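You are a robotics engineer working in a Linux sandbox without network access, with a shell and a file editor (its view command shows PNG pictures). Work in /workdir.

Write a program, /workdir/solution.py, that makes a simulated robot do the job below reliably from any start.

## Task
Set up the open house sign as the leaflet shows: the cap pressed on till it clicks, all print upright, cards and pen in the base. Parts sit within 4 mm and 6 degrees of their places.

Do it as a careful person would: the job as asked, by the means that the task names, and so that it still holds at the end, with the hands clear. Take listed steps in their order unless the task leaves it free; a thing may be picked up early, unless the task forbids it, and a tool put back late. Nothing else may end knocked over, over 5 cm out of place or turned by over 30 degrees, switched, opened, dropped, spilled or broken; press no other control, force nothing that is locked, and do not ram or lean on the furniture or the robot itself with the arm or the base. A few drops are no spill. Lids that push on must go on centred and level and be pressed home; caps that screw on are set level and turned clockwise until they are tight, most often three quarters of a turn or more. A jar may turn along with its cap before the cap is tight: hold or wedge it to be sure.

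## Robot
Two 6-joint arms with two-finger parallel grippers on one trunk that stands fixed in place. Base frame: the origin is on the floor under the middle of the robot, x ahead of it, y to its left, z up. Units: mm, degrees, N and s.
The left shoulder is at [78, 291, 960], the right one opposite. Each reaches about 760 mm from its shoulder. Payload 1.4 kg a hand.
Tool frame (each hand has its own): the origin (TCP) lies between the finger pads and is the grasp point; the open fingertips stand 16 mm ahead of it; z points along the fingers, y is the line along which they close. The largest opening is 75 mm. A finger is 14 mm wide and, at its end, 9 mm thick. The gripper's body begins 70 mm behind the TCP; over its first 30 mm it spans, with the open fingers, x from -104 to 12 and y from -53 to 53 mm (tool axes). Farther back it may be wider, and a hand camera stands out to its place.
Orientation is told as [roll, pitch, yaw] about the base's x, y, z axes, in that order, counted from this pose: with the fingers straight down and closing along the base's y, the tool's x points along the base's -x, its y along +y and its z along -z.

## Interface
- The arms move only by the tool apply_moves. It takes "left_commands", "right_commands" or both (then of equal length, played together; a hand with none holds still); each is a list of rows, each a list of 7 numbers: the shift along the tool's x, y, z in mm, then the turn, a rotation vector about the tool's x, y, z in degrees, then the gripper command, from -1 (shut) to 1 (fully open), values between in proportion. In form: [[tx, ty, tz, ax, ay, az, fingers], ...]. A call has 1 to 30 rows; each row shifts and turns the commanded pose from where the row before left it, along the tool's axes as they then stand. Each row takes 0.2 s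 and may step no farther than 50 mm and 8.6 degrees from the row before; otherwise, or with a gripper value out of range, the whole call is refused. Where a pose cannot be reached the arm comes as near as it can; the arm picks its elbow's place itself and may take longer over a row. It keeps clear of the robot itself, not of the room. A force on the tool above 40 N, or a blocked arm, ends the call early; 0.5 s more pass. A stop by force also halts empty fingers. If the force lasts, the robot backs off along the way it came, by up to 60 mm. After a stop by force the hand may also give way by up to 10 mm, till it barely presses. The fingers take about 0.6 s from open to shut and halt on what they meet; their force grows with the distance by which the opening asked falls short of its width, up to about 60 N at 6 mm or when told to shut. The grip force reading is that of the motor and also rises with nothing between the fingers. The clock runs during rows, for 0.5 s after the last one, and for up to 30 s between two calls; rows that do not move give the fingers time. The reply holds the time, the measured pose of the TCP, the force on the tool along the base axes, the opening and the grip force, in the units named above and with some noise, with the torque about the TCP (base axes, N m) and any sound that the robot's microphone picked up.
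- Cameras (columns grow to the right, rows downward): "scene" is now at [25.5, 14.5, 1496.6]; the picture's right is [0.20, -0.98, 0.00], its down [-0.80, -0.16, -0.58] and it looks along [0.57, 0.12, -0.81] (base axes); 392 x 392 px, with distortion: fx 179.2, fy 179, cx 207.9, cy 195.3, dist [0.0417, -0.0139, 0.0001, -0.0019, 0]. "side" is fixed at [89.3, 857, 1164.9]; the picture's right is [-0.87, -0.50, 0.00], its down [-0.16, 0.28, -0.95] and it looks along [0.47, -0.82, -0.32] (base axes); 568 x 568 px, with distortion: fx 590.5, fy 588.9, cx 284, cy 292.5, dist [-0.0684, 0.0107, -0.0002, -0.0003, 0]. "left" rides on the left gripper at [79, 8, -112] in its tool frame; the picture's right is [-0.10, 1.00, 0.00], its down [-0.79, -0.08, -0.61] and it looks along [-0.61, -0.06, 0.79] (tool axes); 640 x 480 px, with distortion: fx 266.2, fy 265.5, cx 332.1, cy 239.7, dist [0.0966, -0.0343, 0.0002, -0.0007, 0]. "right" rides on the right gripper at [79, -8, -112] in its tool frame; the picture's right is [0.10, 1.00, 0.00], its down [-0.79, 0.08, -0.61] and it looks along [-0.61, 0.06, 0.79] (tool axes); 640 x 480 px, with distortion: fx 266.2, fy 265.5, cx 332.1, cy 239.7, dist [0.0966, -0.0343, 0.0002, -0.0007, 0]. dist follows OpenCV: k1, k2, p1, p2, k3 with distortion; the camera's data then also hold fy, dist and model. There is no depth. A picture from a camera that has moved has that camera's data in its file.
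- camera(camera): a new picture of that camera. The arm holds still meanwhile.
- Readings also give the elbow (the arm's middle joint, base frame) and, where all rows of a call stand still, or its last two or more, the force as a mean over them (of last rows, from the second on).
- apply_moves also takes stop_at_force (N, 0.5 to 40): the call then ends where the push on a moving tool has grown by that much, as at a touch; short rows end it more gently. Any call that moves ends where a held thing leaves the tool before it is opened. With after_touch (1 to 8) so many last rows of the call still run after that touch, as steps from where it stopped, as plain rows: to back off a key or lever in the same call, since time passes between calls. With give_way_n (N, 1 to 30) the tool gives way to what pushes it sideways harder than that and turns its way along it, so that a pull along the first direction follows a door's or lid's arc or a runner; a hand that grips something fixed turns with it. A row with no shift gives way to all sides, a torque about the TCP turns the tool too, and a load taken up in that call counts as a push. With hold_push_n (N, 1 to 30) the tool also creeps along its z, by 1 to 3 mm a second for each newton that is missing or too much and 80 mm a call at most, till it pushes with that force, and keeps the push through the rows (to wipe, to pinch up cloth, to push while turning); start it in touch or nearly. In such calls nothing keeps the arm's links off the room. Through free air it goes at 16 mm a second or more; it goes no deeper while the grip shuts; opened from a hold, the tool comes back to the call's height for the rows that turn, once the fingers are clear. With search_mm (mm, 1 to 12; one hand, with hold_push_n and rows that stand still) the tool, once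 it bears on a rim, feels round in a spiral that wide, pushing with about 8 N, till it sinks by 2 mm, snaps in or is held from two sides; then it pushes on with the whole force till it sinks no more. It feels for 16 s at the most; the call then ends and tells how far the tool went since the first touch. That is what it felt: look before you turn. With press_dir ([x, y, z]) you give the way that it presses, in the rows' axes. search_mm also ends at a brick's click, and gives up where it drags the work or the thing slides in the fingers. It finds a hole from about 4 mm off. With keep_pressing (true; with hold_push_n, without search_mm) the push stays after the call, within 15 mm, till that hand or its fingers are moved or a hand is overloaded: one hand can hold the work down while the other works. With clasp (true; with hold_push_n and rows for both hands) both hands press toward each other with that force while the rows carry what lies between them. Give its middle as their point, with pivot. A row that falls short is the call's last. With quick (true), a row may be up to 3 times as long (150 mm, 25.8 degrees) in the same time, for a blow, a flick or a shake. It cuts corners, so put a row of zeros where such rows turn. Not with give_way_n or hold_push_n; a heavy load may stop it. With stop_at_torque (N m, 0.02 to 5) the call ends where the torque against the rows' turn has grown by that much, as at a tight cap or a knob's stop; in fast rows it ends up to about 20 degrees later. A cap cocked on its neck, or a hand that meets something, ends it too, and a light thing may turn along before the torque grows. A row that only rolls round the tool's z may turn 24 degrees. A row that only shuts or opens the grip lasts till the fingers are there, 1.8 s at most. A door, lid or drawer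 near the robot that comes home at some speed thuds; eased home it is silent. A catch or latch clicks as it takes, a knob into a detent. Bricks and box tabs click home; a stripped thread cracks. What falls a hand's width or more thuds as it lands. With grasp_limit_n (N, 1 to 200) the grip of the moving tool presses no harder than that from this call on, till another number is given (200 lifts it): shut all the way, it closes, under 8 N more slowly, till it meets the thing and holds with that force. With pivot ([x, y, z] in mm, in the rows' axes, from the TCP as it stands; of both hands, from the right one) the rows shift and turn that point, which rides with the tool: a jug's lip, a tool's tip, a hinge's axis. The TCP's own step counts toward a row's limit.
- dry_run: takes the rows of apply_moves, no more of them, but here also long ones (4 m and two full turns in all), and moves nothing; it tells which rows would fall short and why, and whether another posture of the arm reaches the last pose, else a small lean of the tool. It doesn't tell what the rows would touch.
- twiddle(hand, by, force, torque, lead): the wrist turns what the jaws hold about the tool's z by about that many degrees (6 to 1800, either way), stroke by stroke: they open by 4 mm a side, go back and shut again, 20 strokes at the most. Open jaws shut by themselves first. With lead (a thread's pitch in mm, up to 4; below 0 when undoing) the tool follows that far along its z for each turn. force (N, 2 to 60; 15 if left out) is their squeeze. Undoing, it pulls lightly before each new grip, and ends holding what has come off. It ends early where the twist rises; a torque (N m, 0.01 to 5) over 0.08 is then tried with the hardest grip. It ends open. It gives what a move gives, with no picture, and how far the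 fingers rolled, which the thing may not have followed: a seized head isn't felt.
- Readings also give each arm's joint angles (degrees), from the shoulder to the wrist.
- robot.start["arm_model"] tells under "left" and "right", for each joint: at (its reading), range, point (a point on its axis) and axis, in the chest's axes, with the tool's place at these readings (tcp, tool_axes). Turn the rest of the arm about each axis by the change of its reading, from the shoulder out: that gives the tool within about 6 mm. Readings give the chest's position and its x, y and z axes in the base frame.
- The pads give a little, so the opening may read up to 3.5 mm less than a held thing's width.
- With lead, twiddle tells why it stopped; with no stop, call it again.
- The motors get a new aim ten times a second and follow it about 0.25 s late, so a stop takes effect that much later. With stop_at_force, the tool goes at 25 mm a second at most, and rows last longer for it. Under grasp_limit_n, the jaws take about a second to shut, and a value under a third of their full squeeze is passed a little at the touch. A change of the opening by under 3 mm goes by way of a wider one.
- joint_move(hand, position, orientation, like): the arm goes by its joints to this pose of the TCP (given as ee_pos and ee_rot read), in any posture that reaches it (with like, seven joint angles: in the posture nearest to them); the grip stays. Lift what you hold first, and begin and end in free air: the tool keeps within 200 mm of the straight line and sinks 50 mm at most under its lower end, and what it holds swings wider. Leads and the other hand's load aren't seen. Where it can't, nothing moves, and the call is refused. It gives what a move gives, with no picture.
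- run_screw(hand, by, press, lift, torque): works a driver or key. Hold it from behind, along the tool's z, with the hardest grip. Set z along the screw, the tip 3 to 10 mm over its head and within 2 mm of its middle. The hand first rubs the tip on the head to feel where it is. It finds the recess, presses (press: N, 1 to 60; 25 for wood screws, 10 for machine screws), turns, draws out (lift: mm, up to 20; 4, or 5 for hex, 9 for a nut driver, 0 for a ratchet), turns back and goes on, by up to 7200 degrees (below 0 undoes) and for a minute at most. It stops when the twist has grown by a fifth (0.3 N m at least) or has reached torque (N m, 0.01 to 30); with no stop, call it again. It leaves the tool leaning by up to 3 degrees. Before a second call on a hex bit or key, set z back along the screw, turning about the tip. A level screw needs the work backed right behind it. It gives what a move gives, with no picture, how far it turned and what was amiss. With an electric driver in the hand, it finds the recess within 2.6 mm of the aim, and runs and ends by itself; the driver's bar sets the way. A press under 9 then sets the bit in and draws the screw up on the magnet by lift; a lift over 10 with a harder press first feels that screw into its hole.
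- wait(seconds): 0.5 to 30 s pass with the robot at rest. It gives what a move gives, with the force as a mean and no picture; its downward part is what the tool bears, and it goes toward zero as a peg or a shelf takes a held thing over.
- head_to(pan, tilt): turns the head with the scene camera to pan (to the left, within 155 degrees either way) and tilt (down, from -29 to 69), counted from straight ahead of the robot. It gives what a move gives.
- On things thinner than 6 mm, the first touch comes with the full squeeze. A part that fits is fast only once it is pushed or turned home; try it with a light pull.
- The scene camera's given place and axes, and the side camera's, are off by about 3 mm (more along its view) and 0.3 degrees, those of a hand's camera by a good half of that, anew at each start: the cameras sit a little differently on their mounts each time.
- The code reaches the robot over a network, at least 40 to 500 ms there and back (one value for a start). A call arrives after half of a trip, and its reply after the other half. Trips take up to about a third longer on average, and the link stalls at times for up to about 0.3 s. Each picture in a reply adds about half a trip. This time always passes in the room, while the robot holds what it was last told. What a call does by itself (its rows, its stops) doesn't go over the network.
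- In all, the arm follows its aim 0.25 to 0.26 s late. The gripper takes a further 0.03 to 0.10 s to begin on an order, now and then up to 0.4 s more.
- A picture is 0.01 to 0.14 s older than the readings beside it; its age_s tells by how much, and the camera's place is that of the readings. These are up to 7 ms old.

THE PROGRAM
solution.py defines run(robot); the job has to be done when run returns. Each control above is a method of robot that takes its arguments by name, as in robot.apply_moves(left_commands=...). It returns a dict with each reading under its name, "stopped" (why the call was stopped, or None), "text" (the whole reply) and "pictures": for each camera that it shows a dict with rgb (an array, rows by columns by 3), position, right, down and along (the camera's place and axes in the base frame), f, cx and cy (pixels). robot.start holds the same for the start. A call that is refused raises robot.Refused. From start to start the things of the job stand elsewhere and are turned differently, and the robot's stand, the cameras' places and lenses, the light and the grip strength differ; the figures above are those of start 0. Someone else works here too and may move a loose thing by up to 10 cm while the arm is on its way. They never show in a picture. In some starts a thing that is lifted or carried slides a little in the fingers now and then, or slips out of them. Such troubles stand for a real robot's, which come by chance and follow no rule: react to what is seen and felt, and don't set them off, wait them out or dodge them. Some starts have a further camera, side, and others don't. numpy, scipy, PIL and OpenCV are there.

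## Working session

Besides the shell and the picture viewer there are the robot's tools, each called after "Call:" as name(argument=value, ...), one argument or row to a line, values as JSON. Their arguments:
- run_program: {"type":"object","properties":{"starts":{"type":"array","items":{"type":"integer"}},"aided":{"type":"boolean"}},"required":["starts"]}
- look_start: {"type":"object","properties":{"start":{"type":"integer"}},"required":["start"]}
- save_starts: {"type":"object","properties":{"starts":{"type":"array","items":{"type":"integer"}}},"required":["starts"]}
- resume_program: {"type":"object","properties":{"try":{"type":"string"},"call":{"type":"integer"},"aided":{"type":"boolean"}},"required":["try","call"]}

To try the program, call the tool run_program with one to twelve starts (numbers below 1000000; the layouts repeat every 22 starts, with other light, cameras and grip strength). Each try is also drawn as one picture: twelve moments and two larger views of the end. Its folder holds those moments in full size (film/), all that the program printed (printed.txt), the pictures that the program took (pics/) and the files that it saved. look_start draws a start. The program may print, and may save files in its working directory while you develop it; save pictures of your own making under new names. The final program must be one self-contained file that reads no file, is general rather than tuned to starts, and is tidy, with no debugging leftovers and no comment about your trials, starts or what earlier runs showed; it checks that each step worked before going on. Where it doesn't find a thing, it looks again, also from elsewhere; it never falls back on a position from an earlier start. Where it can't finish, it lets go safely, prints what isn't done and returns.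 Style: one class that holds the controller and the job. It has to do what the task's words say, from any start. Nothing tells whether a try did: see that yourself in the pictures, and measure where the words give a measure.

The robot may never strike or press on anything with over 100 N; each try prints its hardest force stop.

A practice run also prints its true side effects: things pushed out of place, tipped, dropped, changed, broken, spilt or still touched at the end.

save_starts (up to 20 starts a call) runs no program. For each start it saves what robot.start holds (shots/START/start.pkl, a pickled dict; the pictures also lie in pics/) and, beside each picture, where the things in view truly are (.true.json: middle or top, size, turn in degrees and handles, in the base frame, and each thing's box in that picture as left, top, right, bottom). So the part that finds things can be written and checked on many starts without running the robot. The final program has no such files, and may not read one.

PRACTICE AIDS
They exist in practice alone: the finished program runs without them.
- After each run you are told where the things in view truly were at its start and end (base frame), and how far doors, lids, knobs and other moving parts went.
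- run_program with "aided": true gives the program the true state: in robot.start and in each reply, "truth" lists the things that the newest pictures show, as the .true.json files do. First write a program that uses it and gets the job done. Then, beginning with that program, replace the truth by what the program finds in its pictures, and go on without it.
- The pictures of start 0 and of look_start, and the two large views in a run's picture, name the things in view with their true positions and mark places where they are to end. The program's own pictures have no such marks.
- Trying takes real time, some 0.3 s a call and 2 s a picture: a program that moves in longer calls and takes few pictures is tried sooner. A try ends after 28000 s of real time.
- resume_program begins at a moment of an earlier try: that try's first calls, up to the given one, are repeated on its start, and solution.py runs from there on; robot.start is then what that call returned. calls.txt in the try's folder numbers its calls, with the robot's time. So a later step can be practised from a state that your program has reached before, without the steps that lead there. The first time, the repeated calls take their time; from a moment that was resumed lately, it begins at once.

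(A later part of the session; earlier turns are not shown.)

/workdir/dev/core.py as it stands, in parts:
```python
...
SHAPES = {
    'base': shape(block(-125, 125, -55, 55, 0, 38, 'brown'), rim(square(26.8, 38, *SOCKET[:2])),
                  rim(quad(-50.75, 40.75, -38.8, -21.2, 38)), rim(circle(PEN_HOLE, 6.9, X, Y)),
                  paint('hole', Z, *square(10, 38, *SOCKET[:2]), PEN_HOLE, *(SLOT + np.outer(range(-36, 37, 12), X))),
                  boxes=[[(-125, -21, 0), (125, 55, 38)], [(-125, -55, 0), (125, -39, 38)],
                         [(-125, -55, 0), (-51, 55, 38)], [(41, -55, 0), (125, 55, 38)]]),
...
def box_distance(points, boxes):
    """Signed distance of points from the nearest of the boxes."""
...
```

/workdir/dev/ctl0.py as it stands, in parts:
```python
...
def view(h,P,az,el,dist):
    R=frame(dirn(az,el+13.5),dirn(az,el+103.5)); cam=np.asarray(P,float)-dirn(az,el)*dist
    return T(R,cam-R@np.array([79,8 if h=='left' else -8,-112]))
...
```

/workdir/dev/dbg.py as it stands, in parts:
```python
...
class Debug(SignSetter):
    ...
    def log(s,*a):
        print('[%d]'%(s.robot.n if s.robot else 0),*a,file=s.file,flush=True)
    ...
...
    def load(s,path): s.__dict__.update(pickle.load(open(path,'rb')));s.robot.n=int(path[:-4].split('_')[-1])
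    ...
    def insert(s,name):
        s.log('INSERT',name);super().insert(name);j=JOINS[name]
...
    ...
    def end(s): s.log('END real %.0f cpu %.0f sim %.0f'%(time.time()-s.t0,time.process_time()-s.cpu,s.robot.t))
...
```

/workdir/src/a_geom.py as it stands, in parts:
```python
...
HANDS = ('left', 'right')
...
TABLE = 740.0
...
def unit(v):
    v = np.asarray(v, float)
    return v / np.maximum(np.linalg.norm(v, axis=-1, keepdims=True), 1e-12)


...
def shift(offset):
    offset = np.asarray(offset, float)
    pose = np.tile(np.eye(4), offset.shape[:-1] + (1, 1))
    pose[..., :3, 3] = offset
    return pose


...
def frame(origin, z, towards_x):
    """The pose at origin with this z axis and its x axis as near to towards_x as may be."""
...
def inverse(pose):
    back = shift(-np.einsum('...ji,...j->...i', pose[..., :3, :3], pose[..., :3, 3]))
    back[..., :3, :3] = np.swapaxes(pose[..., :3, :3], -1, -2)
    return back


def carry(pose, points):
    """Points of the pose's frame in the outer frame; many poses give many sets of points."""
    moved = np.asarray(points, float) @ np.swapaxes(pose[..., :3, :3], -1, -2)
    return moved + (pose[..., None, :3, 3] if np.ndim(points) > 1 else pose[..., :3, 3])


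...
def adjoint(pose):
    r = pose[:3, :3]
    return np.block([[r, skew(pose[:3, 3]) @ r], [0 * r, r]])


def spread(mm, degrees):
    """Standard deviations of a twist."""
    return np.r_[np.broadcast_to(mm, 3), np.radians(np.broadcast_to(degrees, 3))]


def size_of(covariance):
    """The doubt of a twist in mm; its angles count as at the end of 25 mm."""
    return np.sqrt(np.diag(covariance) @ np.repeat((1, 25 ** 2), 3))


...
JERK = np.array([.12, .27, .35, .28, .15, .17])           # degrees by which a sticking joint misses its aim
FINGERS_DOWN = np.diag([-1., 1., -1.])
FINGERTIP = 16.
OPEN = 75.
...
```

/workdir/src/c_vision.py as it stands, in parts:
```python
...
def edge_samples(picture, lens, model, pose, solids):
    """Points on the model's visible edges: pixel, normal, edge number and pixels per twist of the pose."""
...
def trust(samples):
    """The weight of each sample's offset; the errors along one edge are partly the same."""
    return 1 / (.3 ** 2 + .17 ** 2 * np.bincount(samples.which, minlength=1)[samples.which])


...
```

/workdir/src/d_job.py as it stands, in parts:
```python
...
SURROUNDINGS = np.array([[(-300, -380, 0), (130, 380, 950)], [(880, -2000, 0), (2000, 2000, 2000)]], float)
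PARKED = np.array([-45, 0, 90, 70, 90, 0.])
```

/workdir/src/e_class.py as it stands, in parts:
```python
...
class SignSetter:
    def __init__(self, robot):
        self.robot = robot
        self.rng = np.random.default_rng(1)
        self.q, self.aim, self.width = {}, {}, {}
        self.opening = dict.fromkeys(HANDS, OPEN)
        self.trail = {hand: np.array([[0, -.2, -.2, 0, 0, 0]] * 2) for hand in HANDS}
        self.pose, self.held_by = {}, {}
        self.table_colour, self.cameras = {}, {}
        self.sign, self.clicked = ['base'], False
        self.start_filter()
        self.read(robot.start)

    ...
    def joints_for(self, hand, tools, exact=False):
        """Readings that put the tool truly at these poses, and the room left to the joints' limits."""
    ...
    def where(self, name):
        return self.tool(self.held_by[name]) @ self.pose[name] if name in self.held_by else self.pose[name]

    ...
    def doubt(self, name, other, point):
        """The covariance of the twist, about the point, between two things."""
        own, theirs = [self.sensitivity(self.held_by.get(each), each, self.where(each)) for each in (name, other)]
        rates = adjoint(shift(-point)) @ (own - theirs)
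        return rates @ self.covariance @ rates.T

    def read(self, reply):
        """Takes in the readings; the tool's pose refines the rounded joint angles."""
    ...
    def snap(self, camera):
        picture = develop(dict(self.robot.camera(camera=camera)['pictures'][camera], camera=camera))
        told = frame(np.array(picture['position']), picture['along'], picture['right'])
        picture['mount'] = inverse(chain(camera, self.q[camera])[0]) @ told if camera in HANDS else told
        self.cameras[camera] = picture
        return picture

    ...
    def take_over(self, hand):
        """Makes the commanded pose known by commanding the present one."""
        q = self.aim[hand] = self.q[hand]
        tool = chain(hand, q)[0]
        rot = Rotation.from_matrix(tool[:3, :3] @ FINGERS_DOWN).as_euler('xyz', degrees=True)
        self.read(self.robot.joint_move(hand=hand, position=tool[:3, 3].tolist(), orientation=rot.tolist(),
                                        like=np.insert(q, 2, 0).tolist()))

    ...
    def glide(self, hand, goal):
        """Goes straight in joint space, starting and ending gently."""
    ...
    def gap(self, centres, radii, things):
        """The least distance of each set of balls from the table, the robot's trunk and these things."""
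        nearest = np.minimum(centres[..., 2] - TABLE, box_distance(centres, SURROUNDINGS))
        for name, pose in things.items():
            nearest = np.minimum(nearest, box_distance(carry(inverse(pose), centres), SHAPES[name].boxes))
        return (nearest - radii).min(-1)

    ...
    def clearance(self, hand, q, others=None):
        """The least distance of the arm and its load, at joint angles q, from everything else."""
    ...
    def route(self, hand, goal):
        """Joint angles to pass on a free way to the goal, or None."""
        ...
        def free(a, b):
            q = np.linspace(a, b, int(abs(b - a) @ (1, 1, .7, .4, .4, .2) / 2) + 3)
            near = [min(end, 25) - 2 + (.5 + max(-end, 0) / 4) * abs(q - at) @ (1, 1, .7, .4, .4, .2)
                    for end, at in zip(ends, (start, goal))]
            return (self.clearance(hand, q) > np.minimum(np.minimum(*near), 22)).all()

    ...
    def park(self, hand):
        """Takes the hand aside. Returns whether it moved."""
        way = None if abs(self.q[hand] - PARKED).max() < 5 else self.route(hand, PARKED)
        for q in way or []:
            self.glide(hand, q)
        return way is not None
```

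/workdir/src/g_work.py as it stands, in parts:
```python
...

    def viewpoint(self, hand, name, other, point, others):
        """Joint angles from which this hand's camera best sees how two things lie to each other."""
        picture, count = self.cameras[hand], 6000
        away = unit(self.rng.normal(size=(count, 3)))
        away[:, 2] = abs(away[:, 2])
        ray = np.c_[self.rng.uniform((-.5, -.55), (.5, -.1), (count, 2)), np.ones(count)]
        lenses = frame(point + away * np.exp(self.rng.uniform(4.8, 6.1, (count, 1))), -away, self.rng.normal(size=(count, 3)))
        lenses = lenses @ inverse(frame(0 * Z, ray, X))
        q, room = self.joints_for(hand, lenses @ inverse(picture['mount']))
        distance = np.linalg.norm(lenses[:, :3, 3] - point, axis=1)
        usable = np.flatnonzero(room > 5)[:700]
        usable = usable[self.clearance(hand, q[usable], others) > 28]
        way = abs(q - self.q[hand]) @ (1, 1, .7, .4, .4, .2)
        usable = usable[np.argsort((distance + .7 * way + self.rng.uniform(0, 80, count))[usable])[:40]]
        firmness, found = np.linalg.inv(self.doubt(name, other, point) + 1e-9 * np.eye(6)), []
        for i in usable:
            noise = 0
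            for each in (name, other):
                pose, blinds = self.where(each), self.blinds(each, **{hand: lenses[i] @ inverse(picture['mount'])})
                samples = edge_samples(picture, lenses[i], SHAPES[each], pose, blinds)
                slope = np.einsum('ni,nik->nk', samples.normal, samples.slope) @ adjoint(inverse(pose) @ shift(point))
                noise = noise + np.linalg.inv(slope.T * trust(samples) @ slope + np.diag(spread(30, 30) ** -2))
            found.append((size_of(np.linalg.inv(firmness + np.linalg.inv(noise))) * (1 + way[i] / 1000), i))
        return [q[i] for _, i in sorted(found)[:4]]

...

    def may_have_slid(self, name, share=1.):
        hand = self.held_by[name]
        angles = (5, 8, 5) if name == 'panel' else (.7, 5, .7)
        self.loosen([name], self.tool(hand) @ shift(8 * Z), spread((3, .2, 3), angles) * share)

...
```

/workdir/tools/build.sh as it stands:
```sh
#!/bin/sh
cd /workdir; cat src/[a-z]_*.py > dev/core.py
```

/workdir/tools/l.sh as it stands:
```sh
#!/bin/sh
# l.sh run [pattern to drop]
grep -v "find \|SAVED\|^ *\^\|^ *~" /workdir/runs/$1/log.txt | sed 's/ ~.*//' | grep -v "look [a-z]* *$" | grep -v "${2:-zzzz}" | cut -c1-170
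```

```bash
cd /workdir; cat dev/dbg.py; cat solution.py; ls tools dev; sh tools/l.sh 019_start1 | head -90
```

```text
import sys,pickle,time,os
sys.path.insert(0,'/workdir/dev')
from core import *
import core
np.set_printoptions(precision=1,suppress=True,linewidth=200)
NAMES={'sign base':('base',[0,0,19]),'sign post':('post',[0,0,127.5]),'sign arm':('arm',[82.5,-6,23]),'post cap':('cap',[0,0,18]),'sign panel':('panel',[0,0,69]),'open house strip':('strip',[0,0,21]),'business card pack':('cards',[0,0,25.5]),'pen':('pen',[0,0,67])}
def yaw(M): return np.degrees(np.arctan2(M[1,0],M[0,0]))
def overlay(s,p,lens=None,sc=1):
    im=cv2.resize(p['rgb'][...,::-1],None,fx=sc,fy=sc,interpolation=cv2.INTER_CUBIC).copy()
    lens=s.lens(p) if lens is None else lens
    for n,M in s.things().items():
        if not len(SHAPES[n].edges): continue
        e=edge_samples(p,lens,SHAPES[n],M,s.blinds(n))
        if not len(e.pixels): continue
        o,c=edge_offsets(p,e,1.5)
        for u,g in zip(e.pixels,(c>0)&(abs(o)<.7)):
            x,y=np.rint((u+.5)*sc-.5).astype(int); im[y,x]=(0,255,0) if g else (255,0,255)
            if sc>1: im[y:y+2,x:x+2]=im[y,x]
    return im[::-1,::-1] if p['camera']!='scene' else im
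class Link:
    def __init__(s,r,log): s.r=r;s.n=0;s.log=log;s.start=r.start;s.Refused=getattr(r,'Refused',Exception);s.truth={};s.t=0;s.take(r.start)
    def take(s,x):
        for t in x.get('truth') or []:
            if t['name'] in NAMES: s.truth[NAMES[t['name']][0]]=dict(t,n=s.n)
        s.t=x.get('time_s',s.t)
    def __getattr__(s,k):
        f=getattr(s.r,k)
        def g(**kw):
            s.n+=1;x=f(**kw);s.take(x)
            odd=[l for l in x['text'].split('\n') if 'allow a turn' not in l and not l.split(':')[0].startswith(('left_','right_','time_s','chest','head pan','truth')) and l.strip()] if k!='camera' else []
            if odd or x.get('stopped'): s.log('REPLY',k,x.get('stopped'),[l[:200] for l in odd[:3]],x.get('heard'))
            return x
        return g
class Debug(SignSetter):
    def __init__(s,robot):
        s.file=open('log.txt','w');s.t0=time.time();s.cpu=time.process_time();os.makedirs('ov',exist_ok=True);s.robot=None
        super().__init__(Link(robot,s.log))
    def log(s,*a):
        print('[%d]'%(s.robot.n if s.robot else 0),*a,file=s.file,flush=True)
    def snapshot(s): return {k:v for k,v in s.__dict__.items() if k not in('robot','file','t0','cpu','before','cameras')}|{'cameras':{c:{k:(v if k!='rgb' else np.broadcast_to(np.uint8(0),v.shape)[...,:0]) for k,v in p.items() if k not in('light','colour','distance','maps','floor','hands')} for c,p in s.cameras.items()}}
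    def save(s,tag): pickle.dump(s.snapshot(),open('state_%s_%d.pkl'%(tag,s.robot.n),'wb'));s.log('SAVED',tag)
    def load(s,path): s.__dict__.update(pickle.load(open(path,'rb')));s.robot.n=int(path[:-4].split('_')[-1])
    def retrail(s): s.trail={hand: np.array([[0, -.2, -.2, 0, 0, 0]] * 2) for hand in HANDS}
    def versus(s,n):
        t=s.robot.truth.get(n)
        if not t or n not in s.pose or t['n']<s.robot.n: return ''
        c=[v[1] for v in NAMES.values() if v[0]==n][0];M=s.where(n)
        return str(carry(M,c)-t['centre'])
    def true_rel(s,n):
        T=s.robot.truth
        if n not in T or 'base' not in T: return ''
        B=true_pose(T['base'])[1];c=[v[1] for v in NAMES.values() if v[0]==n][0];M=np.eye(4);k=n
        while k!='base': M=JOINS[k].seat@M;k=JOINS[k].on
        return 'TRUE %s yaw %d tilt %s'%(carry(inverse(B),T[n]['centre'])-carry(M,c),T[n]['yaw']-T['base']['yaw'],T[n]['tilt'])
    def snap(s,camera):
        s.before=pickle.dumps(s.snapshot_light());p=super().snap(camera)
        pickle.dump((s.before,{k:v for k,v in p.items() if k not in('light','colour','distance','rgb')}),open('ov/%03d.pkl'%s.robot.n,'wb'))
        cv2.imwrite('ov/%03d_raw.png'%s.robot.n,p['rgb'][...,::-1]);return p
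    def snapshot_light(s): return {k:v for k,v in s.snapshot().items() if k not in('before','reply')}
    def look(s,camera,*last):
        p=super().look(camera,*last)
        s.log('look',camera,' '.join('%s %.2f%s'%(n,q,s.versus(n)) for n,q in p['quality'].items() if n in last),'~',' '.join('%s %.2f'%(n[:3],q) for n,q in p['quality'].items() if q and n not in last))
        if len(last)==2 and last[1] in s.held_by:
            j=JOINS[last[1]];a,c=s.offset(last[1],j.let_go);s.log('   offset %.1f'%a,c,np.degrees(twist_of(inverse(s.where(j.on)@j.let_go)@s.where(last[1]))[3:]),'doubt %.2f'%size_of(s.doubt(last[1],j.on,carry(s.where(last[1]),j.mouth))))
        cv2.imwrite('ov/%03d.png'%s.robot.n,overlay(s,p,sc=2));return p
    def note_find(s,name,c):
        s.log('find',name,' '.join('%.2f(%d,%d,%d)'%(x.score,*carry(x.pose,SHAPES[name].centre)[:2],yaw(x.pose)) for x in sorted(c,key=lambda x:-x.score)[:8]))
    def settle(s,hand,goal,point,tol,away):
        n=s.robot.n;super().settle(hand,goal,point,tol,away)
        if s.robot.n>n: s.log('settle',hand,s.robot.n-n,'miss',s.miss(hand,goal,point,tol)[0])
    def note_push(s,name,force):
        h=s.held_by[name];j=JOINS[name];a,c=s.offset(name,j.let_go)
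        s.log('push',name,'F',force,'along %.1f'%a,c,np.degrees(twist_of(inverse(s.where(j.on)@j.let_go)@s.where(name))[3:]),'lag',s.lag(h))
    def take(s,name,hand,grasp):
        s.log('TAKE',name,hand,grasp);super().take(name,hand,grasp)
        s.log('in hand',twist_of(inverse(GRASPS[name].grip[grasp])@inverse(s.pose[name]))/spread(1,1),'width',s.width[hand],'lag',s.lag(hand));s.save('took_'+name)
    def lay(s,name,pose):
        s.log('LAY',name,pose[:3,3],round(yaw(pose)));super().lay(name,pose)
    def insert(s,name):
        s.log('INSERT',name);super().insert(name);j=JOINS[name]
        s.log('inserted',name,s.true_rel(name),twist_of(inverse(s.where(j.on)@j.seat)@s.where(name))/spread(1,1))
    def watch(s,hand,name,other,point,others):
        super().watch(hand,name,other,point,others);s.log('watch',hand,'from',(s.tool(hand)@s.cameras[hand]['mount'])[:3,3]-point,'doubt %.2f'%size_of(s.doubt(name,other,point)))
    def grip(s,hand,opening,**k):
        super().grip(hand,opening,**k);s.log('grip',hand,opening,'->',s.width[hand],s.reply[hand+'_grasp_force'])
    def end(s): s.log('END real %.0f cpu %.0f sim %.0f'%(time.time()-s.t0,time.process_time()-s.cpu,s.robot.t))
def true_pose(t):
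    n,c=NAMES[t['name']];M=turn(Z,float(t['yaw']))@AS_LAID_OUT[n]
    return n,shift(np.r_[(t['centre']-carry(M,c))[:2],TABLE])@M
def place_by_truth(s,truth):
    for t in truth:
        if t['name'] in NAMES:
            n,M=true_pose(t)
            s.put(n,M,spread((8,8,.8),(1.5,1.5,2)) if n in STANDS else spread((8,8,.2),(.05,.05,2)))
            if n in STANDS: s.pose[STANDS[n][0]]=M@STANDS[n][1]
import sys,traceback; sys.path.insert(0,'/workdir/dev')
from dbg import *
def run(robot):
    s=Debug(robot)
    try:
        s.load('/workdir/runs/016_start1/state_took_panel_150.pkl');s.retrail()
        for n in JOINS:
            if n not in s.sign: s.bring(n); s.save('done_'+n)
    except Exception: s.log(traceback.format_exc())
    finally: s.end()
dev:
__pycache__
aik.py
core.py
ctl0.py
dbg.py
e1.py
e2.py
e3.py
kin.py
sol_resume.py
vis0.py
x0.py

tools:
ba.py
ba2.py
build.sh
cal.py
col.py
fr.py
fr2.py
l.sh
lay.py
leaf.py
m.py
mont.py
plan2.py
plan_all.py
qual.py
rect.py
t1.py
t2.py
t3.py
t4.py
t5.py
t6.py
t7.py
z.py
[150] INSERT panel
[153] look right panel 0.72[-2.4  0.3  4.2]
[156] watch left from [-122.2   45.5  132.4] doubt 0.63
[157] look left arm 0.68[-3.5 -0.9  3.5] panel 0.78[-1.7 -1.2  1.9]
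[157]    offset 39.9 [ 2.1 -0.1 -0.4] [-1.5 -1.3  0.5] doubt 0.78
[160] watch left from [-100.9  150.1   91.2] doubt 0.96
[161] look left arm 0.73[-3.  -0.1  0.6] panel 0.91[-2.9  0.3  1.2]
[161]    offset 22.3 [-0.1 -0.4 -1.6] [ 1.2  0.8 -0.2] doubt 0.37
[163] look right arm 0.72[-3.8 -0.2  1.8] panel 0.77[-3.8  0.3  2.4]
[163]    offset 21.3 [0.5 0.3 0.9] [ 0.4 -0.2 -0.3] doubt 0.52
[164] look left arm 0.84[-3.6 -0.8  0.4] panel 0.65[-3.8  1.6  2.1]
[164]    offset 20.7 [0.4 0.4 1.4] [ 0.7  0.8 -0.7] doubt 0.37
[165] settle right 1 miss [-0.3 -0.1 -0.1 -0.  -0.6  0.5]
[166] look right arm 0.76[-3.4 -0.4  2.5] panel 0.87[-3.9  1.2  1.9]
[166]    offset 19.1 [-0.1  0.1  0.5] [-1.5 -0.4 -0.8] doubt 0.48
[167] look left arm 0.71[-3.1  0.4  0.8] panel 0.67[-2.6  1.3  1.5]
[167]    offset 19.1 [-0.2  0.1  0.4] [ 0.3  0.3 -0.4] doubt 0.37
[168] push panel F -1 along 14.0 [-0.6  0.   0. ] [-0.9 -0.7 -0.7] lag [ 0.4  1.  -0.4  0.   1.  -1.1]
[169] push panel F -1 along 7.6 [-1.6 -0.2 -0.9] [-2.1 -0.3 -2. ] lag [ 0.4  0.9 -0.1 -2.4  0.7  0.6]
[170] push panel F -1 along 3.5 [-0.6 -0.1 -0.4] [-2.9 -0.4 -3.3] lag [ 0.5  0.9  0.  -2.3  0.9  0.5]
[171] push panel F -1 along -0.9 [ 0.8 -0.2 -0.7] [ 1.7 -0.7 -0.9] lag [-0.1  0.6  0.6 -1.  -0.8  0.5]
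[172] look right arm 0.69[-1.2 -1.   0.5] panel 0.81[-1.7 -0.2  0.7]
[172]    offset 1.9 [-0.9 -0.5 -1.9] [ 1.5 -0.9 -1.7] doubt 0.35
[173] look left arm 0.62[-2.3 -0.1  0.4] panel 0.71[-2.4  0.4  0.7]
[173]    offset 1.9 [-0.7 -0.5 -2. ] [ 1.4 -1.  -1.5] doubt 0.24
[174] grip right 40 -> 40.0 0.1
[176] look right panel 0.81[-2.1  0.2  2.1]
[177] look left panel 0.88[-2.   0.1  2. ]
[177] inserted panel TRUE [ 0.9  5.1 -7.1] yaw 0 tilt 2 [ 0.   2.6 -2.8  0.5  0.1  0.3]
[177] TAKE strip left 19
[183] look left strip 0.89[-2.4 -1.1  0.2]
[185] look left strip 0.88[-2.3 -0.7  0.3]
[187] look left strip 0.72[-2.4 -0.1  0.3]
[188] grip left 0 -> 2.6 53.1
[190] look left strip 0.87[-3.3 -0.8  0.5]
[190] in hand [ 1.8 -0.6  0.2 -0.5  1.  -0.6] width 2.6 lag [ 0.3 -2.8 -0.7  0.9  0.6  0.6]
[190] INSERT strip
[193] look left strip 0.73[-4.9 -0.2  3.6]
[195] watch right from [ -70.9 -155.1  125.1] doubt 5.20
[196] look right arm 0.93[-2.2  0.2  0.6] strip 0.89[-1.4  0.1  0.7]
[196]    offset 40.1 [ 1.4 -1.7  0. ] [0.1 0.  0.9] doubt 0.42
[198] look left arm 0.85[-2.1  0.1  0.7] strip 0.61[-1.3  0.   0.7]
[198]    offset 28.1 [1.5 0.7 0. ] [ 0.3 -0.1  0.3] doubt 0.44
[199] look right arm 0.94[-2.2  0.1  0.7] strip 0.85[-1.3 -0.1  0.7]
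[199]    offset 28.1 [1.4 0.6 0. ] [ 0.2 -0.1  0.2] doubt 0.32
[204] settle left 5 miss [-0.9 -0.7  0.1 -0.1 -0.  -0.1]
[205] look left arm 0.72[-2.2 -0.   0.6] strip 0.76[-1.8 -1.   0.2]
[205]    offset 24.7 [1.1 1.  0. ] [0.3 0.  0. ] doubt 0.33
[206] look right arm 0.93[-2.2 -0.1  0.6] strip 0.77[-1.8 -1.   0.1]
[206]    offset 24.6 [1.2 1.1 0. ] [ 0.3 -0.   0. ] doubt 0.28
[211] settle left 5 miss [-0.5 -0.4  0.1  0.  -0.1  0.2]
[212] look left arm 0.85[-2.2 -0.   0.6] strip 0.75[-2.1  0.   1.3]
[212]    offset 24.7 [0.5 0.  0. ] [-0.2  0.2 -0.1] doubt 0.29
[213] look right arm 0.91[-2.2  0.   0.6] strip 0.84[-2.2  0.1  1.3]
[213]    offset 24.7 [0.4 0.1 0. ] [-0.1  0.2 -0.1] doubt 0.25
[214] push strip F -1 along 16.6 [ 0.9 -0.3  0. ] [0.4 1.2 0. ] lag [-0.4  0.3  0.6 -0.7 -1.   0.6]
[215] push strip F -1 along 10.9 [ 1.6 -0.3  0. ] [0.9 1.9 0.1] lag [-0.4  0.6  0.7 -0.8 -1.1  0.5]
[216] push strip F -1 along 1.8 [ 1. -0.  0.] [0.1 0.8 0.2] lag [-0.4 -2.2  1.3 -1.4 -1.1  0.4]
[217] push strip F -1 along -0.3 [ 1.7 -0.7  0. ] [0.2 1.  0.2] lag [-0.4  0.6  1.1 -1.3 -1.   0.4]
[218] look left arm 0.00[-2.2 -0.5  1.3] strip 0.00[-2.  -0.7  0.1]
[218]    offset 0.0 [0.9 0.1 0. ] [-0.1  0.8  0.1] doubt 3.65
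[219] look right arm 0.88[-2.2 -0.5  1.1] strip 1.00[-2.1 -0.7 -0.2]
[219]    offset -0.1 [0.7 0.2 0. ] [0.1 0.9 0.1] doubt 0.47
[220] grip left 20 -> 19.5 0.0
[222] look left strip 0.82[-2.8 -0.2  0.1]
[223] look right strip 1.00[-2.  -0.1 -0.2]
[223] inserted strip TRUE [ 4.4  2.5 -3. ] yaw 0 tilt 2 [ 1.   0.4 -0.5  0.3  0.2 -0.1]
[223] TAKE cards right 17
[226] look right cards 0.95[-4.8  0.7 -0.3]
[228] look right cards 0.79[-4.6  0.5 -0.3]
[230] look right cards 0.83[-4.5  0.7 -0.3]
[233] settle right 3 miss [ 0.5 -0.5  0.6 -0.   0.1 -0.2]
[234] grip right 0 -> 49.6 52.9
[236] look right cards 0.95[-3.9  0.5 -0.3]
[236] in hand [-0.3 -0.3 -1.7 -0.   0.1  0.6] width 49.6 lag [ 0.2 -1.8 -1.7  0.7 -0.9  0.8]
[239] look right cards 0.95[-1.9 -2.3 -0.1]
[239] TAKE cards left 72
[242] look left cards 0.86[-2.2 -2.9 -0.6]
[243] look right cards 0.74[-2.3 -3.  -0.3]
[245] look left cards 0.73[-2.3 -2.6 -0.6]
[246] look right cards 0.68[-2.3 -2.7 -0.6]
[248] look left cards 0.70[-1.7 -2.4 -1.2]
[260] settle left 12 miss [ 1.1  1.  -1.   0.5 -0.5 -0.1]
[261] grip left 0 -> 15.0 53.0
[262] grip right 75.0 -> 75.0 0.1
[264] look left cards 0.89[-3.4 -1.6 -1.3]
[264] in hand [-6.4 -0.2  6.6 -0.   2.7 -0.3] width 14.9 lag [ 0.4  0.6  0.2 -0.7 -1.1  0.7]
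[267] look left cards 0.94[-2.9  0.1  0.3]
[267] TAKE cards right 24
[270] look right cards 0.89[-3.4  0.1  0.2]
```

```bash
cd /workdir; cat tools/m.py; ls runs/013_start14 runs/013_start14/pics runs/013_start14/ov | head -60; python3 - <<'E'
import json,glob,numpy as np,collections
R=collections.defaultdict(list)
for n in range(22):
    seen={}
    for f in glob.glob(f'shots/{n}/pics/*.true.json'):
        d=json.load(open(f)); d=d if isinstance(d,list) else d.get('things',d)
        for t in d: seen[t['name']]=t
    for k,t in seen.items(): R[k].append(list(t.get('centre',t.get('top',[0,0,0])))[:2]+[t.get('yaw',0)])
for k,v in R.items():
    v=np.array(v,float);print(k,len(v),v.min(0),v.max(0))
E
```

```text
import sys,cv2,numpy as np
# m.py cols width files...
cols=int(sys.argv[1]);w=int(sys.argv[2]);t=[]
for f in sys.argv[3:]:
    im=cv2.imread(f)
    if '_raw' in f and im.shape[1]==640: im=im[::-1,::-1]
    im=cv2.resize(im,(w,w*3//4),interpolation=cv2.INTER_AREA if im.shape[1]>w else cv2.INTER_CUBIC);cv2.putText(im,f.split('/')[-1][:-4],(4,18),0,.6,(0,255,255),2);t.append(im)
while len(t)%cols: t.append(t[0]*0)
cv2.imwrite('view/a.png',np.vstack([np.hstack(t[i:i+cols]) for i in range(0,len(t),cols)]))
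runs/013_start14:
calls.txt
film
film.png
log.txt
ov
pics
printed.txt
solution.py
state_found.pkl

runs/013_start14/ov:
006.pkl
006_raw.png
008.pkl
008.png
008_raw.png
010.pkl
010.png
010_raw.png
012.pkl
012.png
012_raw.png
014.pkl
014.png
014_raw.png
017.pkl
017.png
017_raw.png
019.pkl
019.png
019_raw.png
021.pkl
021.png
021_raw.png
023.pkl
023.png
023_raw.png

runs/013_start14/pics:
000_left.json
000_left.png
000_right.json
000_right.png
000_scene.json
000_scene.png
000_side.json
000_side.png
007_scene.json
007_scene.png
010_left.json
010_left.png
012_left.json
012_left.png
015_left.json
015_left.png
017_left.json
017_left.png
021_right.json
021_right.png
sign base 22 [ 394.   35. -177.] [571. 219. 175.]
sign post 22 [ 360.  226. -104.] [598. 447. -77.]
sign arm 22 [ 313.  189. -166.] [651. 590. 105.]
sign panel 22 [ 547. -232. -116.] [696.  49. -68.]
open house strip 22 [ 491. -216. -116.] [643.  46. -68.]
business card pack 22 [ 288. -186. -126.] [504.  65. -63.]
pen 22 [ 300. -312. -122.] [502. -70. -61.]
post cap 22 [ 258.  131. -137.] [593. 638. 173.]
pen rest 22 [ 300. -312. -122.] [502. -70. -61.]
slotted holder 15 [ 519. -213. -116.] [634.   9. -68.]
silk gladiolus 3 [474. 675. -90.] [524. 750. -90.]
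stem rest 3 [466. 600. -90.] [516. 750. -90.]
leaflet 3 [686. -21. -94.] [724. 180. -89.]
```

```bash
cd /workdir; python3 tools/m.py 3 520 runs/013_start14/ov/*_raw.png; cp view/a.png view/b.png;  python3 tools/m.py 3 520 runs/013_start2/ov/*_raw.png; cat runs/013_start14/log.txt | cut -c1-200
```

```text
[6] find leaflet 0.18(687,213,-104) 0.14(758,211,-77) 0.12(672,174,-155) 0.11(771,45,-159) 0.04(507,-408,-116)
[6] find base 0.36(532,181,-22) 0.24(532,181,157) 0.11(197,637,-101) 0.09(197,636,78) 0.08(217,561,-79)
[8] look left base 0.98
[10] look left base 0.95
[12] look left base 0.89
[14] look left base 0.89
[17] look right base 0.97
[19] look right base 0.97
[21] look right base 0.94
[23] look right base 0.96
[24] find base 0.29(533,180,-22) 0.19(556,177,-21) 0.16(804,-84,-92) 0.14(562,174,157) 0.11(662,187,0) 0.11(802,-104,89) 0.10(653,79,8) 0.10(579,177,15)
[24] find panel 0.39(587,-51,-115) 0.35(587,-51,64) 0.26(590,-59,-114) 0.26(586,-50,-116) 0.25(586,-51,63) 0.24(590,-53,-120) 0.16(630,6,48) 0.10(609,-80,-157)
[24] find strip 0.22(525,663,-1) 0.20(525,663,179) 0.14(531,662,10) 0.14(528,666,-178) 0.07(551,705,-2) 0.06(508,709,171) 0.05(509,709,-7) -0.15(548,691,-142)
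[24] find arm 0.11(508,367,4) 0.10(538,367,-173) 0.09(589,381,-177) 0.08(601,373,178) 0.04(611,351,5) 0.03(290,28,100) 0.03(601,354,8) 0.02(544,345,5)
[24] find post 0.27(543,352,-85) 0.13(543,352,94) 0.13(753,429,126) 0.13(777,-20,58) 0.10(870,-75,58) 0.10(814,-46,-118) 0.08(823,-46,58) 0.02(781,283,142)
[24] find cards 0.45(310,-27,-87) 0.44(311,-27,-87) 0.40(311,-28,-87) 0.36(311,-27,92) 0.36(311,-27,92) 0.35(310,-27,92) 0.15(717,254,-80) 0.11(819,38,0)
[24] find pen 0.40(389,-151,-61) 0.39(387,-154,-60) 0.21(388,-153,-61) 0.18(398,-148,118) 0.13(395,-148,118) 0.10(402,-146,119) 0.08(407,-150,119) 0.00(411,-143,120)
[24] find cap 0.22(274,-195,-179) 0.21(274,-195,91) 0.21(274,-195,-88) 0.21(274,-196,0) 0.18(746,40,135) 0.15(744,39,-44) 0.14(742,38,-133) 0.10(742,38,46)
[24] SAVED found
[24] base [2.9 4.1 0. ] 1
[24] post [2.8 4.3 0. ] 0
[24] cap [-115.  -668.9    0. ] -74
[24] panel [7.5 3.7 0. ] 1
[24] strip [ -4.3 693.4   0. ] 115
[24] cards [3.4 3.1 0. ] 0
[24] pen [5.5 4.6 0. ] -0
[24] END real 82 cpu 26 sim 53
```

View /workdir/view/b.png

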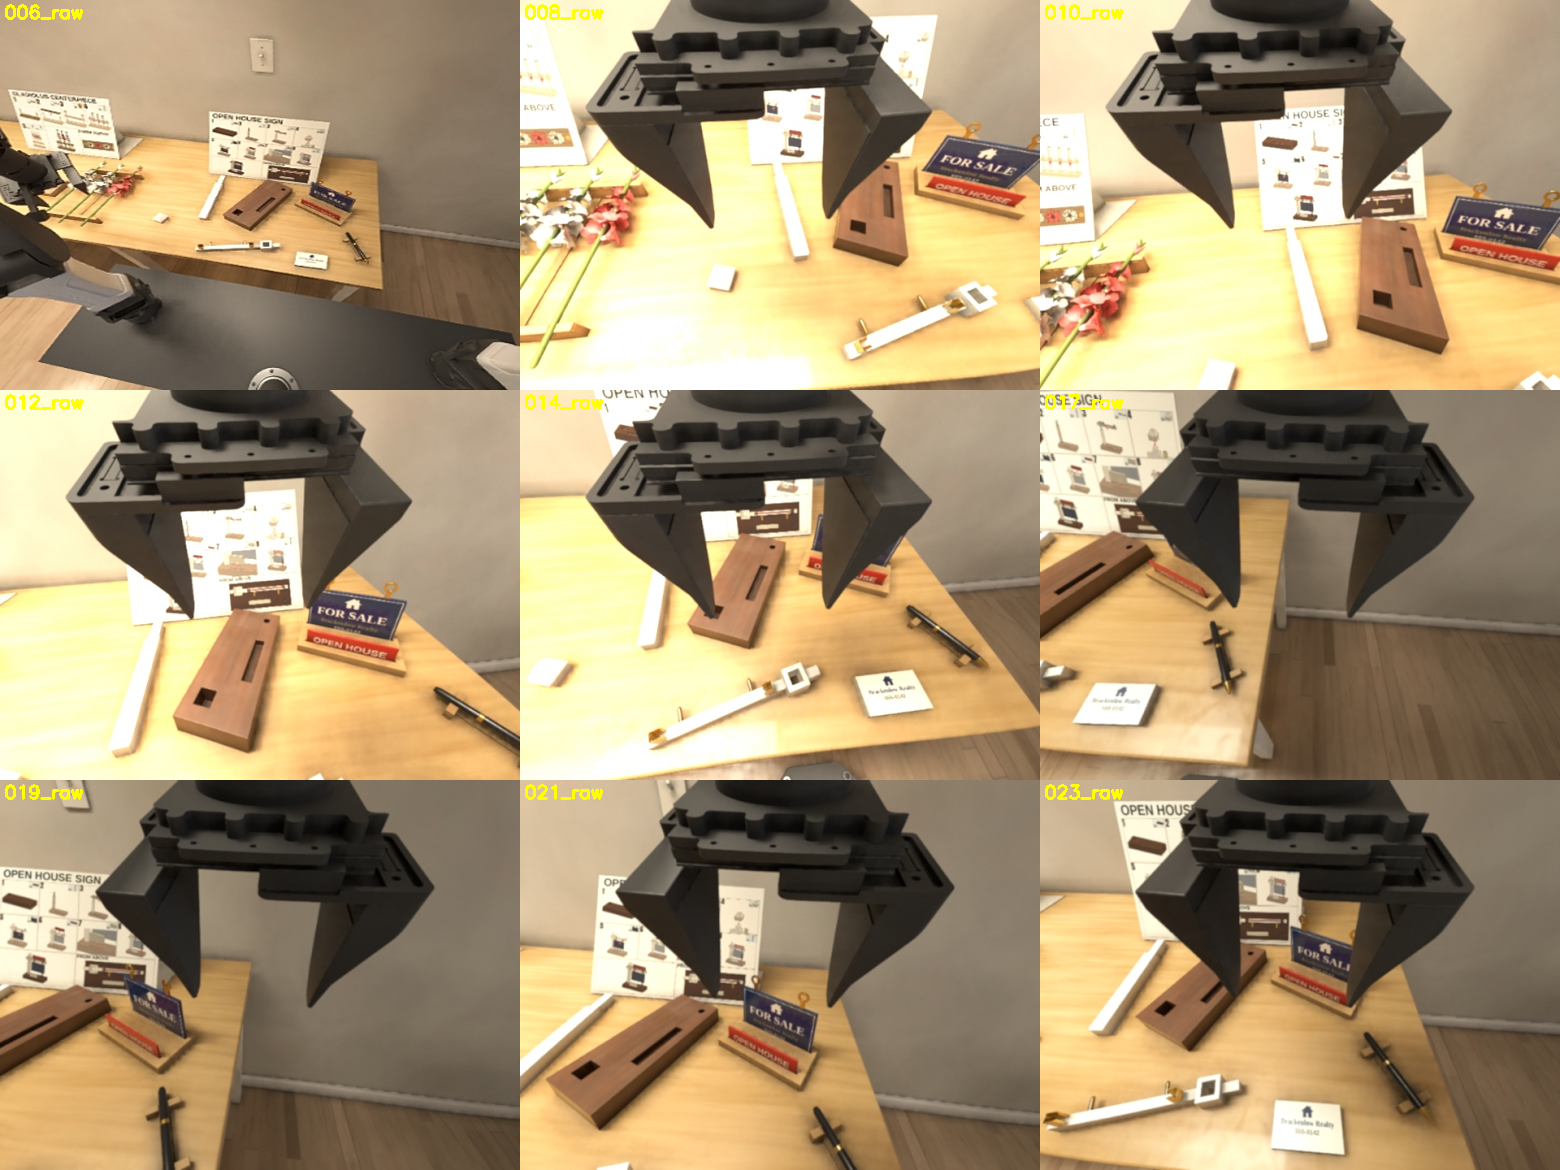

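View /workdir/view/a.png

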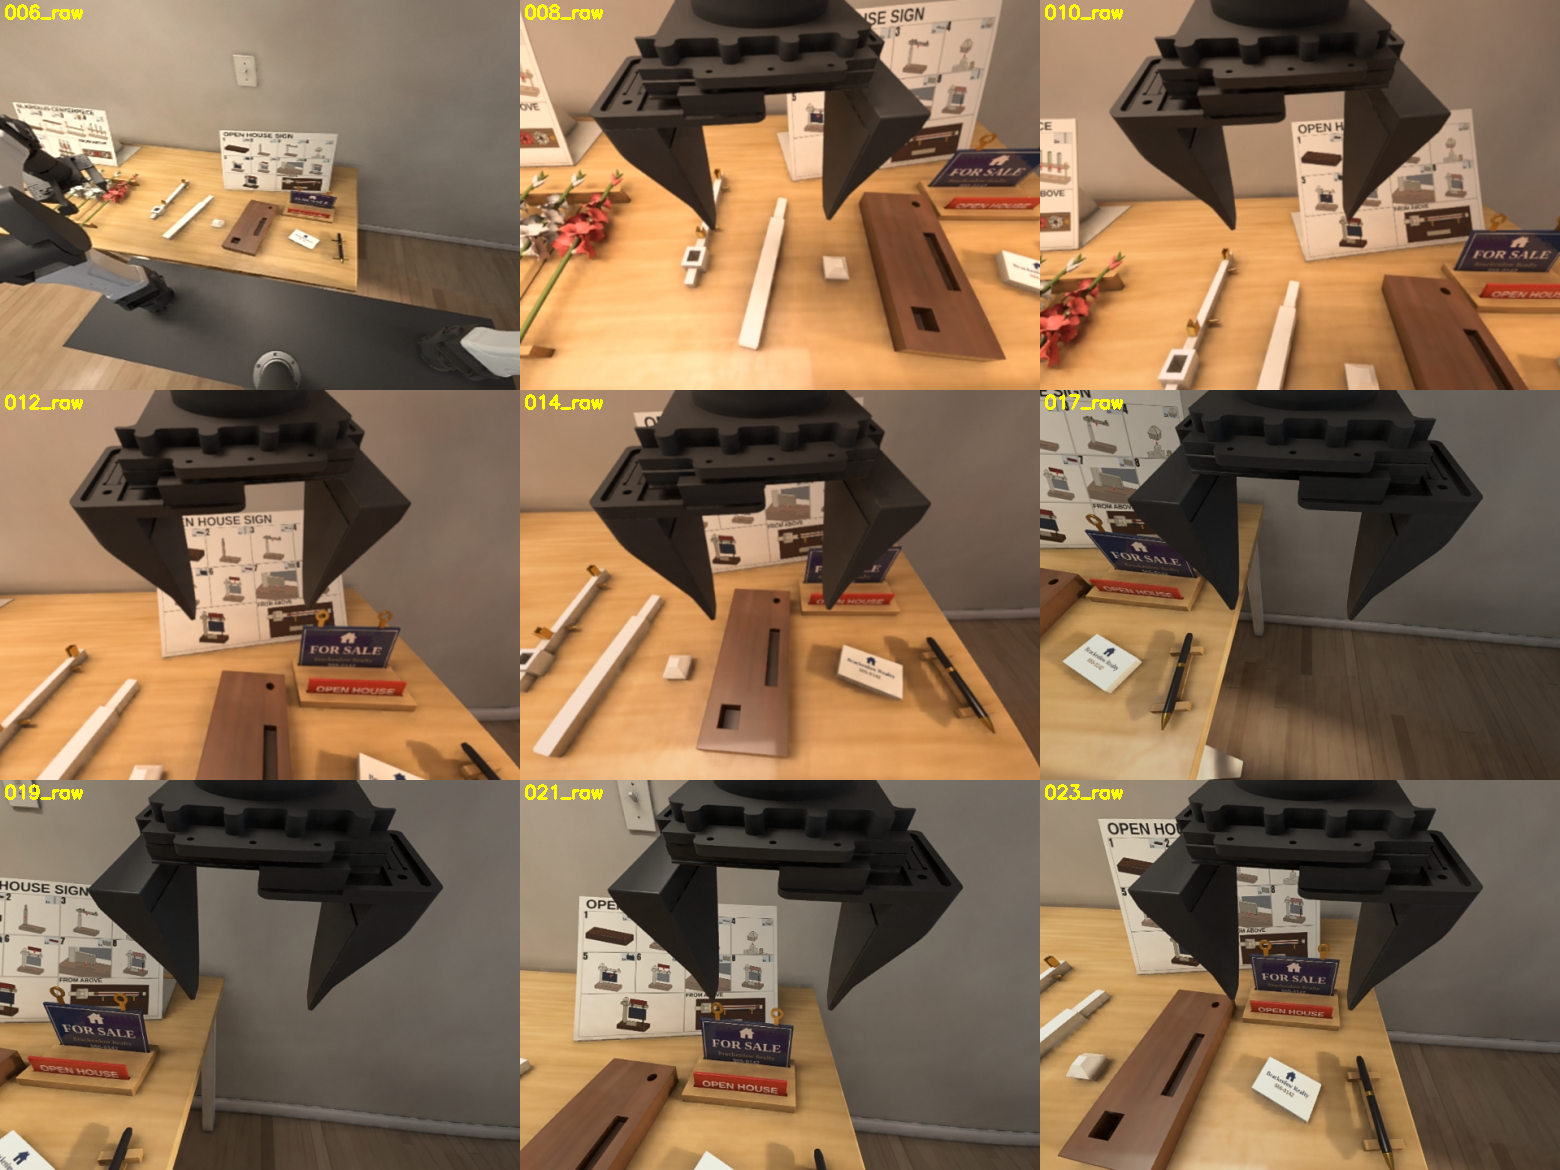

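```bash
cd /workdir; python3 - <<'E'
import re
p='src/g_work.py';s=open(p).read()
old=s[s.index("    def viewpoint("):s.index("        way = abs(q - self.q[hand]) @ (1, 1, .7, .4, .4, .2)\n        usable = usable[np.argsort")]
new='''    def lookouts(self, hand, point, offsets, others=None):
        """Of camera poses at these offsets from the point, those in free reach; the fingers leave the point in view."""
        count = len(offsets)
        ray = np.c_[self.rng.uniform((-.5, -.55), (.5, -.1), (count, 2)), np.ones(count)]
        lenses = frame(point + offsets, -offsets, self.rng.normal(size=(count, 3))) @ inverse(frame(0 * Z, ray, X))
        q, room = self.joints_for(hand, lenses @ inverse(self.cameras[hand]['mount']))
        usable = np.flatnonzero(room > 5)[:700]
        usable = usable[self.clearance(hand, q[usable], others) > 28]
        return lenses[usable], q[usable], abs(q[usable] - self.q[hand]) @ SWEEP

    def go_to_one(self, hand, goals):
        """Goes to the first of these joint angles to which there is a free way. Returns whether there was one."""
        way = next(filter(None, (self.route(hand, q) for q in goals)), [])
        for via in way:
            self.glide(hand, via)
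        return bool(way)

    def overlook(self, hand, point):
        """Takes this hand to where it looks down on a point of the table. Returns whether it got there."""
        offsets = unit(self.rng.normal(size=(12000, 3)) * (.45, .45, 0) + Z) * self.rng.uniform(330, 460, (12000, 1))
        lenses, q, way = self.lookouts(hand, point, offsets)
        local = carry(inverse(lenses), point)
        cost = (np.linalg.norm(lenses[:, :2, 3] - point[:2], axis=1) + way / 2
                + 300 * np.linalg.norm(local[:, :2] / local[:, 2:] - (0, -.35), axis=1))
        return self.go_to_one(hand, q[np.argsort(cost)[:4]])

    def watch(self, hand, name, other, point, others):
        """Takes this free hand to where it best sees how two things lie to each other, clear of the other arm at others."""
        picture, self.opening[hand] = self.cameras[hand], OPEN
        offsets = unit(self.rng.normal(size=(6000, 3))) * np.exp(self.rng.uniform(4.8, 6.1, (6000, 1)))
        offsets[:, 2] = abs(offsets[:, 2])
        lenses, q, way = self.lookouts(hand, point, offsets, others)
        distance = np.linalg.norm(lenses[:, :3, 3] - point, axis=1)
        firmness, found = np.linalg.inv(self.doubt(name, other, point) + 1e-9 * np.eye(6)), []
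        for i in np.argsort(distance + .7 * way + self.rng.uniform(0, 80, len(way)))[:40]:
            noise = 0
            for each in (name, other):
                pose, blinds = self.where(each), self.blinds(each, **{hand: lenses[i] @ inverse(picture['mount'])})
                samples = edge_samples(picture, lenses[i], SHAPES[each], pose, blinds)
                slope = np.einsum('ni,nik->nk', samples.normal, samples.slope) @ adjoint(inverse(pose) @ shift(point))
                noise = noise + np.linalg.inv(slope.T * trust(samples) @ slope + np.diag(spread(30, 30) ** -2))
            found.append((size_of(np.linalg.inv(firmness + np.linalg.inv(noise))) * (1 + way[i] / 1000), i))
        self.go_to_one(hand, [q[i] for _, i in sorted(found)[:4]])

'''
s=s[:s.index("    def viewpoint(")]+new+s[s.index("    def may_have_slid("):]
open(p,'w').write(s)
p='src/e_class.py';s=open(p).read()
s=s.replace("(1, 1, .7, .4, .4, .2)","SWEEP")
s=s.replace("""        self.cameras[camera] = picture
""","""        picture['readings'] = dict(self.q), dict(self.aim), dict(self.width)
        self.cameras[camera] = picture
""")
s=s.replace("box_distance(centres, SURROUNDINGS))","box_distance(centres, self.keep_out))")
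s=s.replace("        self.sign, self.clicked = ['base'], False\n","        self.sign, self.clicked = ['base'], False\n        self.keep_out = np.vstack([SURROUNDINGS, UNSEEN])\n")
open(p,'w').write(s)
p='src/a_geom.py';s=open(p).read()
s=s.replace("FINGERS_DOWN =","SWEEP = np.array([1, 1, .7, .4, .4, .2])                  # how much a degree of each joint moves the arm\nFINGERS_DOWN =")
open(p,'w').write(s)
p='src/d_job.py';s=open(p).read()
s=s.replace("PARKED =","UNSEEN = np.array([[(200, -2000, 0), (900, 2000, 890)], [(640, -2000, 0), (900, 2000, 1020)]], float)\nPARKED =")
open(p,'w').write(s)
E
cat > src/h_run.py <<'E'
    # ------------------------------------------------------------ the job

    def survey(self):
        """Pictures of the table from above by each hand in turn, and one by the head."""
        pictures = []
        for hand, spots in (('left', ((360, 180), (560, 180), (560, 450), (360, 480))),
                            ('right', ((360, -170), (560, -130), (520, 120), (370, 130)))):
            for x, y in spots:
                if self.overlook(hand, np.array([x, y, TABLE])):
                    pictures.append(self.snap(hand))
            self.park(hand)
        return pictures + [self.snap('scene')]

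    def find_everything(self):
        for hand in HANDS:
            self.take_over(hand)
        for hand in HANDS:
            self.snap(hand)
        self.read(self.robot.head_to(pan=12, tilt=52))
        self.park('right')
        pictures = self.survey()


def run(robot):
    SignSetter(robot).find_everything()
E
sh tools/build.sh
cat > solution.py <<'E'
import os; os.environ['OMP_NUM_THREADS']='1'
import sys,traceback; sys.path.insert(0,'/workdir/dev')
from dbg import *
def run(robot):
    s=Debug(robot)
    try:
        s.find_everything(); pickle.dump(s.robot.truth,open('truth.pkl','wb')); s.save('surveyed')
    except Exception: s.log(traceback.format_exc())
    finally: s.end()
E
```

```text
(no output)
```

Call:
run_program(
  starts=[14,2],
  aided=true,
)

```text
start 14: the program ran to its end; ended at 72 s after 28 calls; force stops 0; side effects: none; picture: runs/020_start14/film.png
truly, at the start (base frame, mm): sign base middle [531.0, 176.0, 759.0], turned -23.0 degrees; sign post middle [541.0, 348.0, 753.0], turned -86.0 degrees; sign arm middle [319.0, 189.0, 763.0], turned 105.0 degrees; sign panel middle [580.0, -55.0, 815.0], turned -116.0 degrees; open house strip middle [530.0, -30.0, 767.0], turned -116.0 degrees; business card pack middle [307.0, -31.0, 748.0], turned -88.0 degrees; pen middle [385.0, -156.0, 756.0], turned -61.0 degrees; post cap middle [390.0, 473.0, 758.0], turned -105.0 degrees; pen rest middle [385.0, -156.0, 747.0], turned -61.0 degrees; slotted holder middle [555.0, -42.0, 749.0], turned -116.0 degrees
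truly, at the end (base frame, mm): sign base middle [531.0, 176.0, 759.0], turned -23.0 degrees; sign post middle [541.0, 348.0, 753.0], turned -86.0 degrees; sign arm middle [319.0, 189.0, 763.0], turned 105.0 degrees; sign panel middle [580.0, -55.0, 815.0], turned -116.0 degrees; open house strip middle [530.0, -30.0, 767.0], turned -116.0 degrees; business card pack middle [307.0, -31.0, 748.0], turned -88.0 degrees; pen middle [385.0, -156.0, 756.0], turned -61.0 degrees; post cap middle [390.0, 473.0, 758.0], turned -105.0 degrees; silk gladiolus middle [474.0, 675.0, 776.0], turned -90.0 degrees; silk gladiolus middle [474.0, 750.0, 776.0], turned -90.0 degrees; stem rest middle [466.0, 750.0, 759.0], turned -90.0 degrees

start 2: the program ran to its end; ended at 71 s after 28 calls; force stops 0; side effects: none; picture: runs/020_start2/film.png
truly, at the start (base frame, mm): sign base middle [394.0, 176.0, 759.0], turned -6.0 degrees; sign post middle [404.0, 407.0, 753.0], turned -104.0 degrees; sign arm middle [483.0, 518.0, 763.0], turned -4.0 degrees; sign panel middle [547.0, -5.0, 815.0], turned -92.0 degrees; open house strip middle [491.0, -3.0, 767.0], turned -92.0 degrees; business card pack middle [368.0, -4.0, 748.0], turned -114.0 degrees; pen middle [352.0, -124.0, 756.0], turned -84.0 degrees; post cap middle [382.0, 300.0, 758.0], turned -94.0 degrees; pen rest middle [352.0, -124.0, 747.0], turned -84.0 degrees; slotted holder middle [519.0, -4.0, 749.0], turned -92.0 degrees
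truly, at the end (base frame, mm): sign base middle [394.0, 176.0, 759.0], turned -6.0 degrees; sign post middle [404.0, 407.0, 753.0], turned -104.0 degrees; sign arm middle [483.0, 518.0, 763.0], turned -4.0 degrees; sign panel middle [547.0, -5.0, 815.0], turned -92.0 degrees; open house strip middle [491.0, -3.0, 767.0], turned -92.0 degrees; business card pack middle [368.0, -4.0, 748.0], turned -114.0 degrees; pen middle [352.0, -124.0, 756.0], turned -84.0 degrees; post cap middle [382.0, 300.0, 758.0], turned -94.0 degrees; silk gladiolus middle [424.0, 725.0, 776.0], turned -90.0 degrees; silk gladiolus middle [424.0, 800.0, 776.0], turned -90.0 degrees; stem rest middle [416.0, 800.0, 759.0], turned -90.0 degrees
truly, parts that move: chandelier switch turns from -24 (shut) to 24 (open) degrees: 24 at the start, 24 to 24 on the way, 24 at the end
```

```bash
cd /workdir; tail -n1 runs/020*/log.txt; python3 tools/m.py 4 400 runs/020_start14/ov/*_raw.png
```

```text
==> runs/020_start14/log.txt <==
[28] END real 38 cpu 4 sim 72

==> runs/020_start2/log.txt <==
[28] END real 39 cpu 4 sim 71
```

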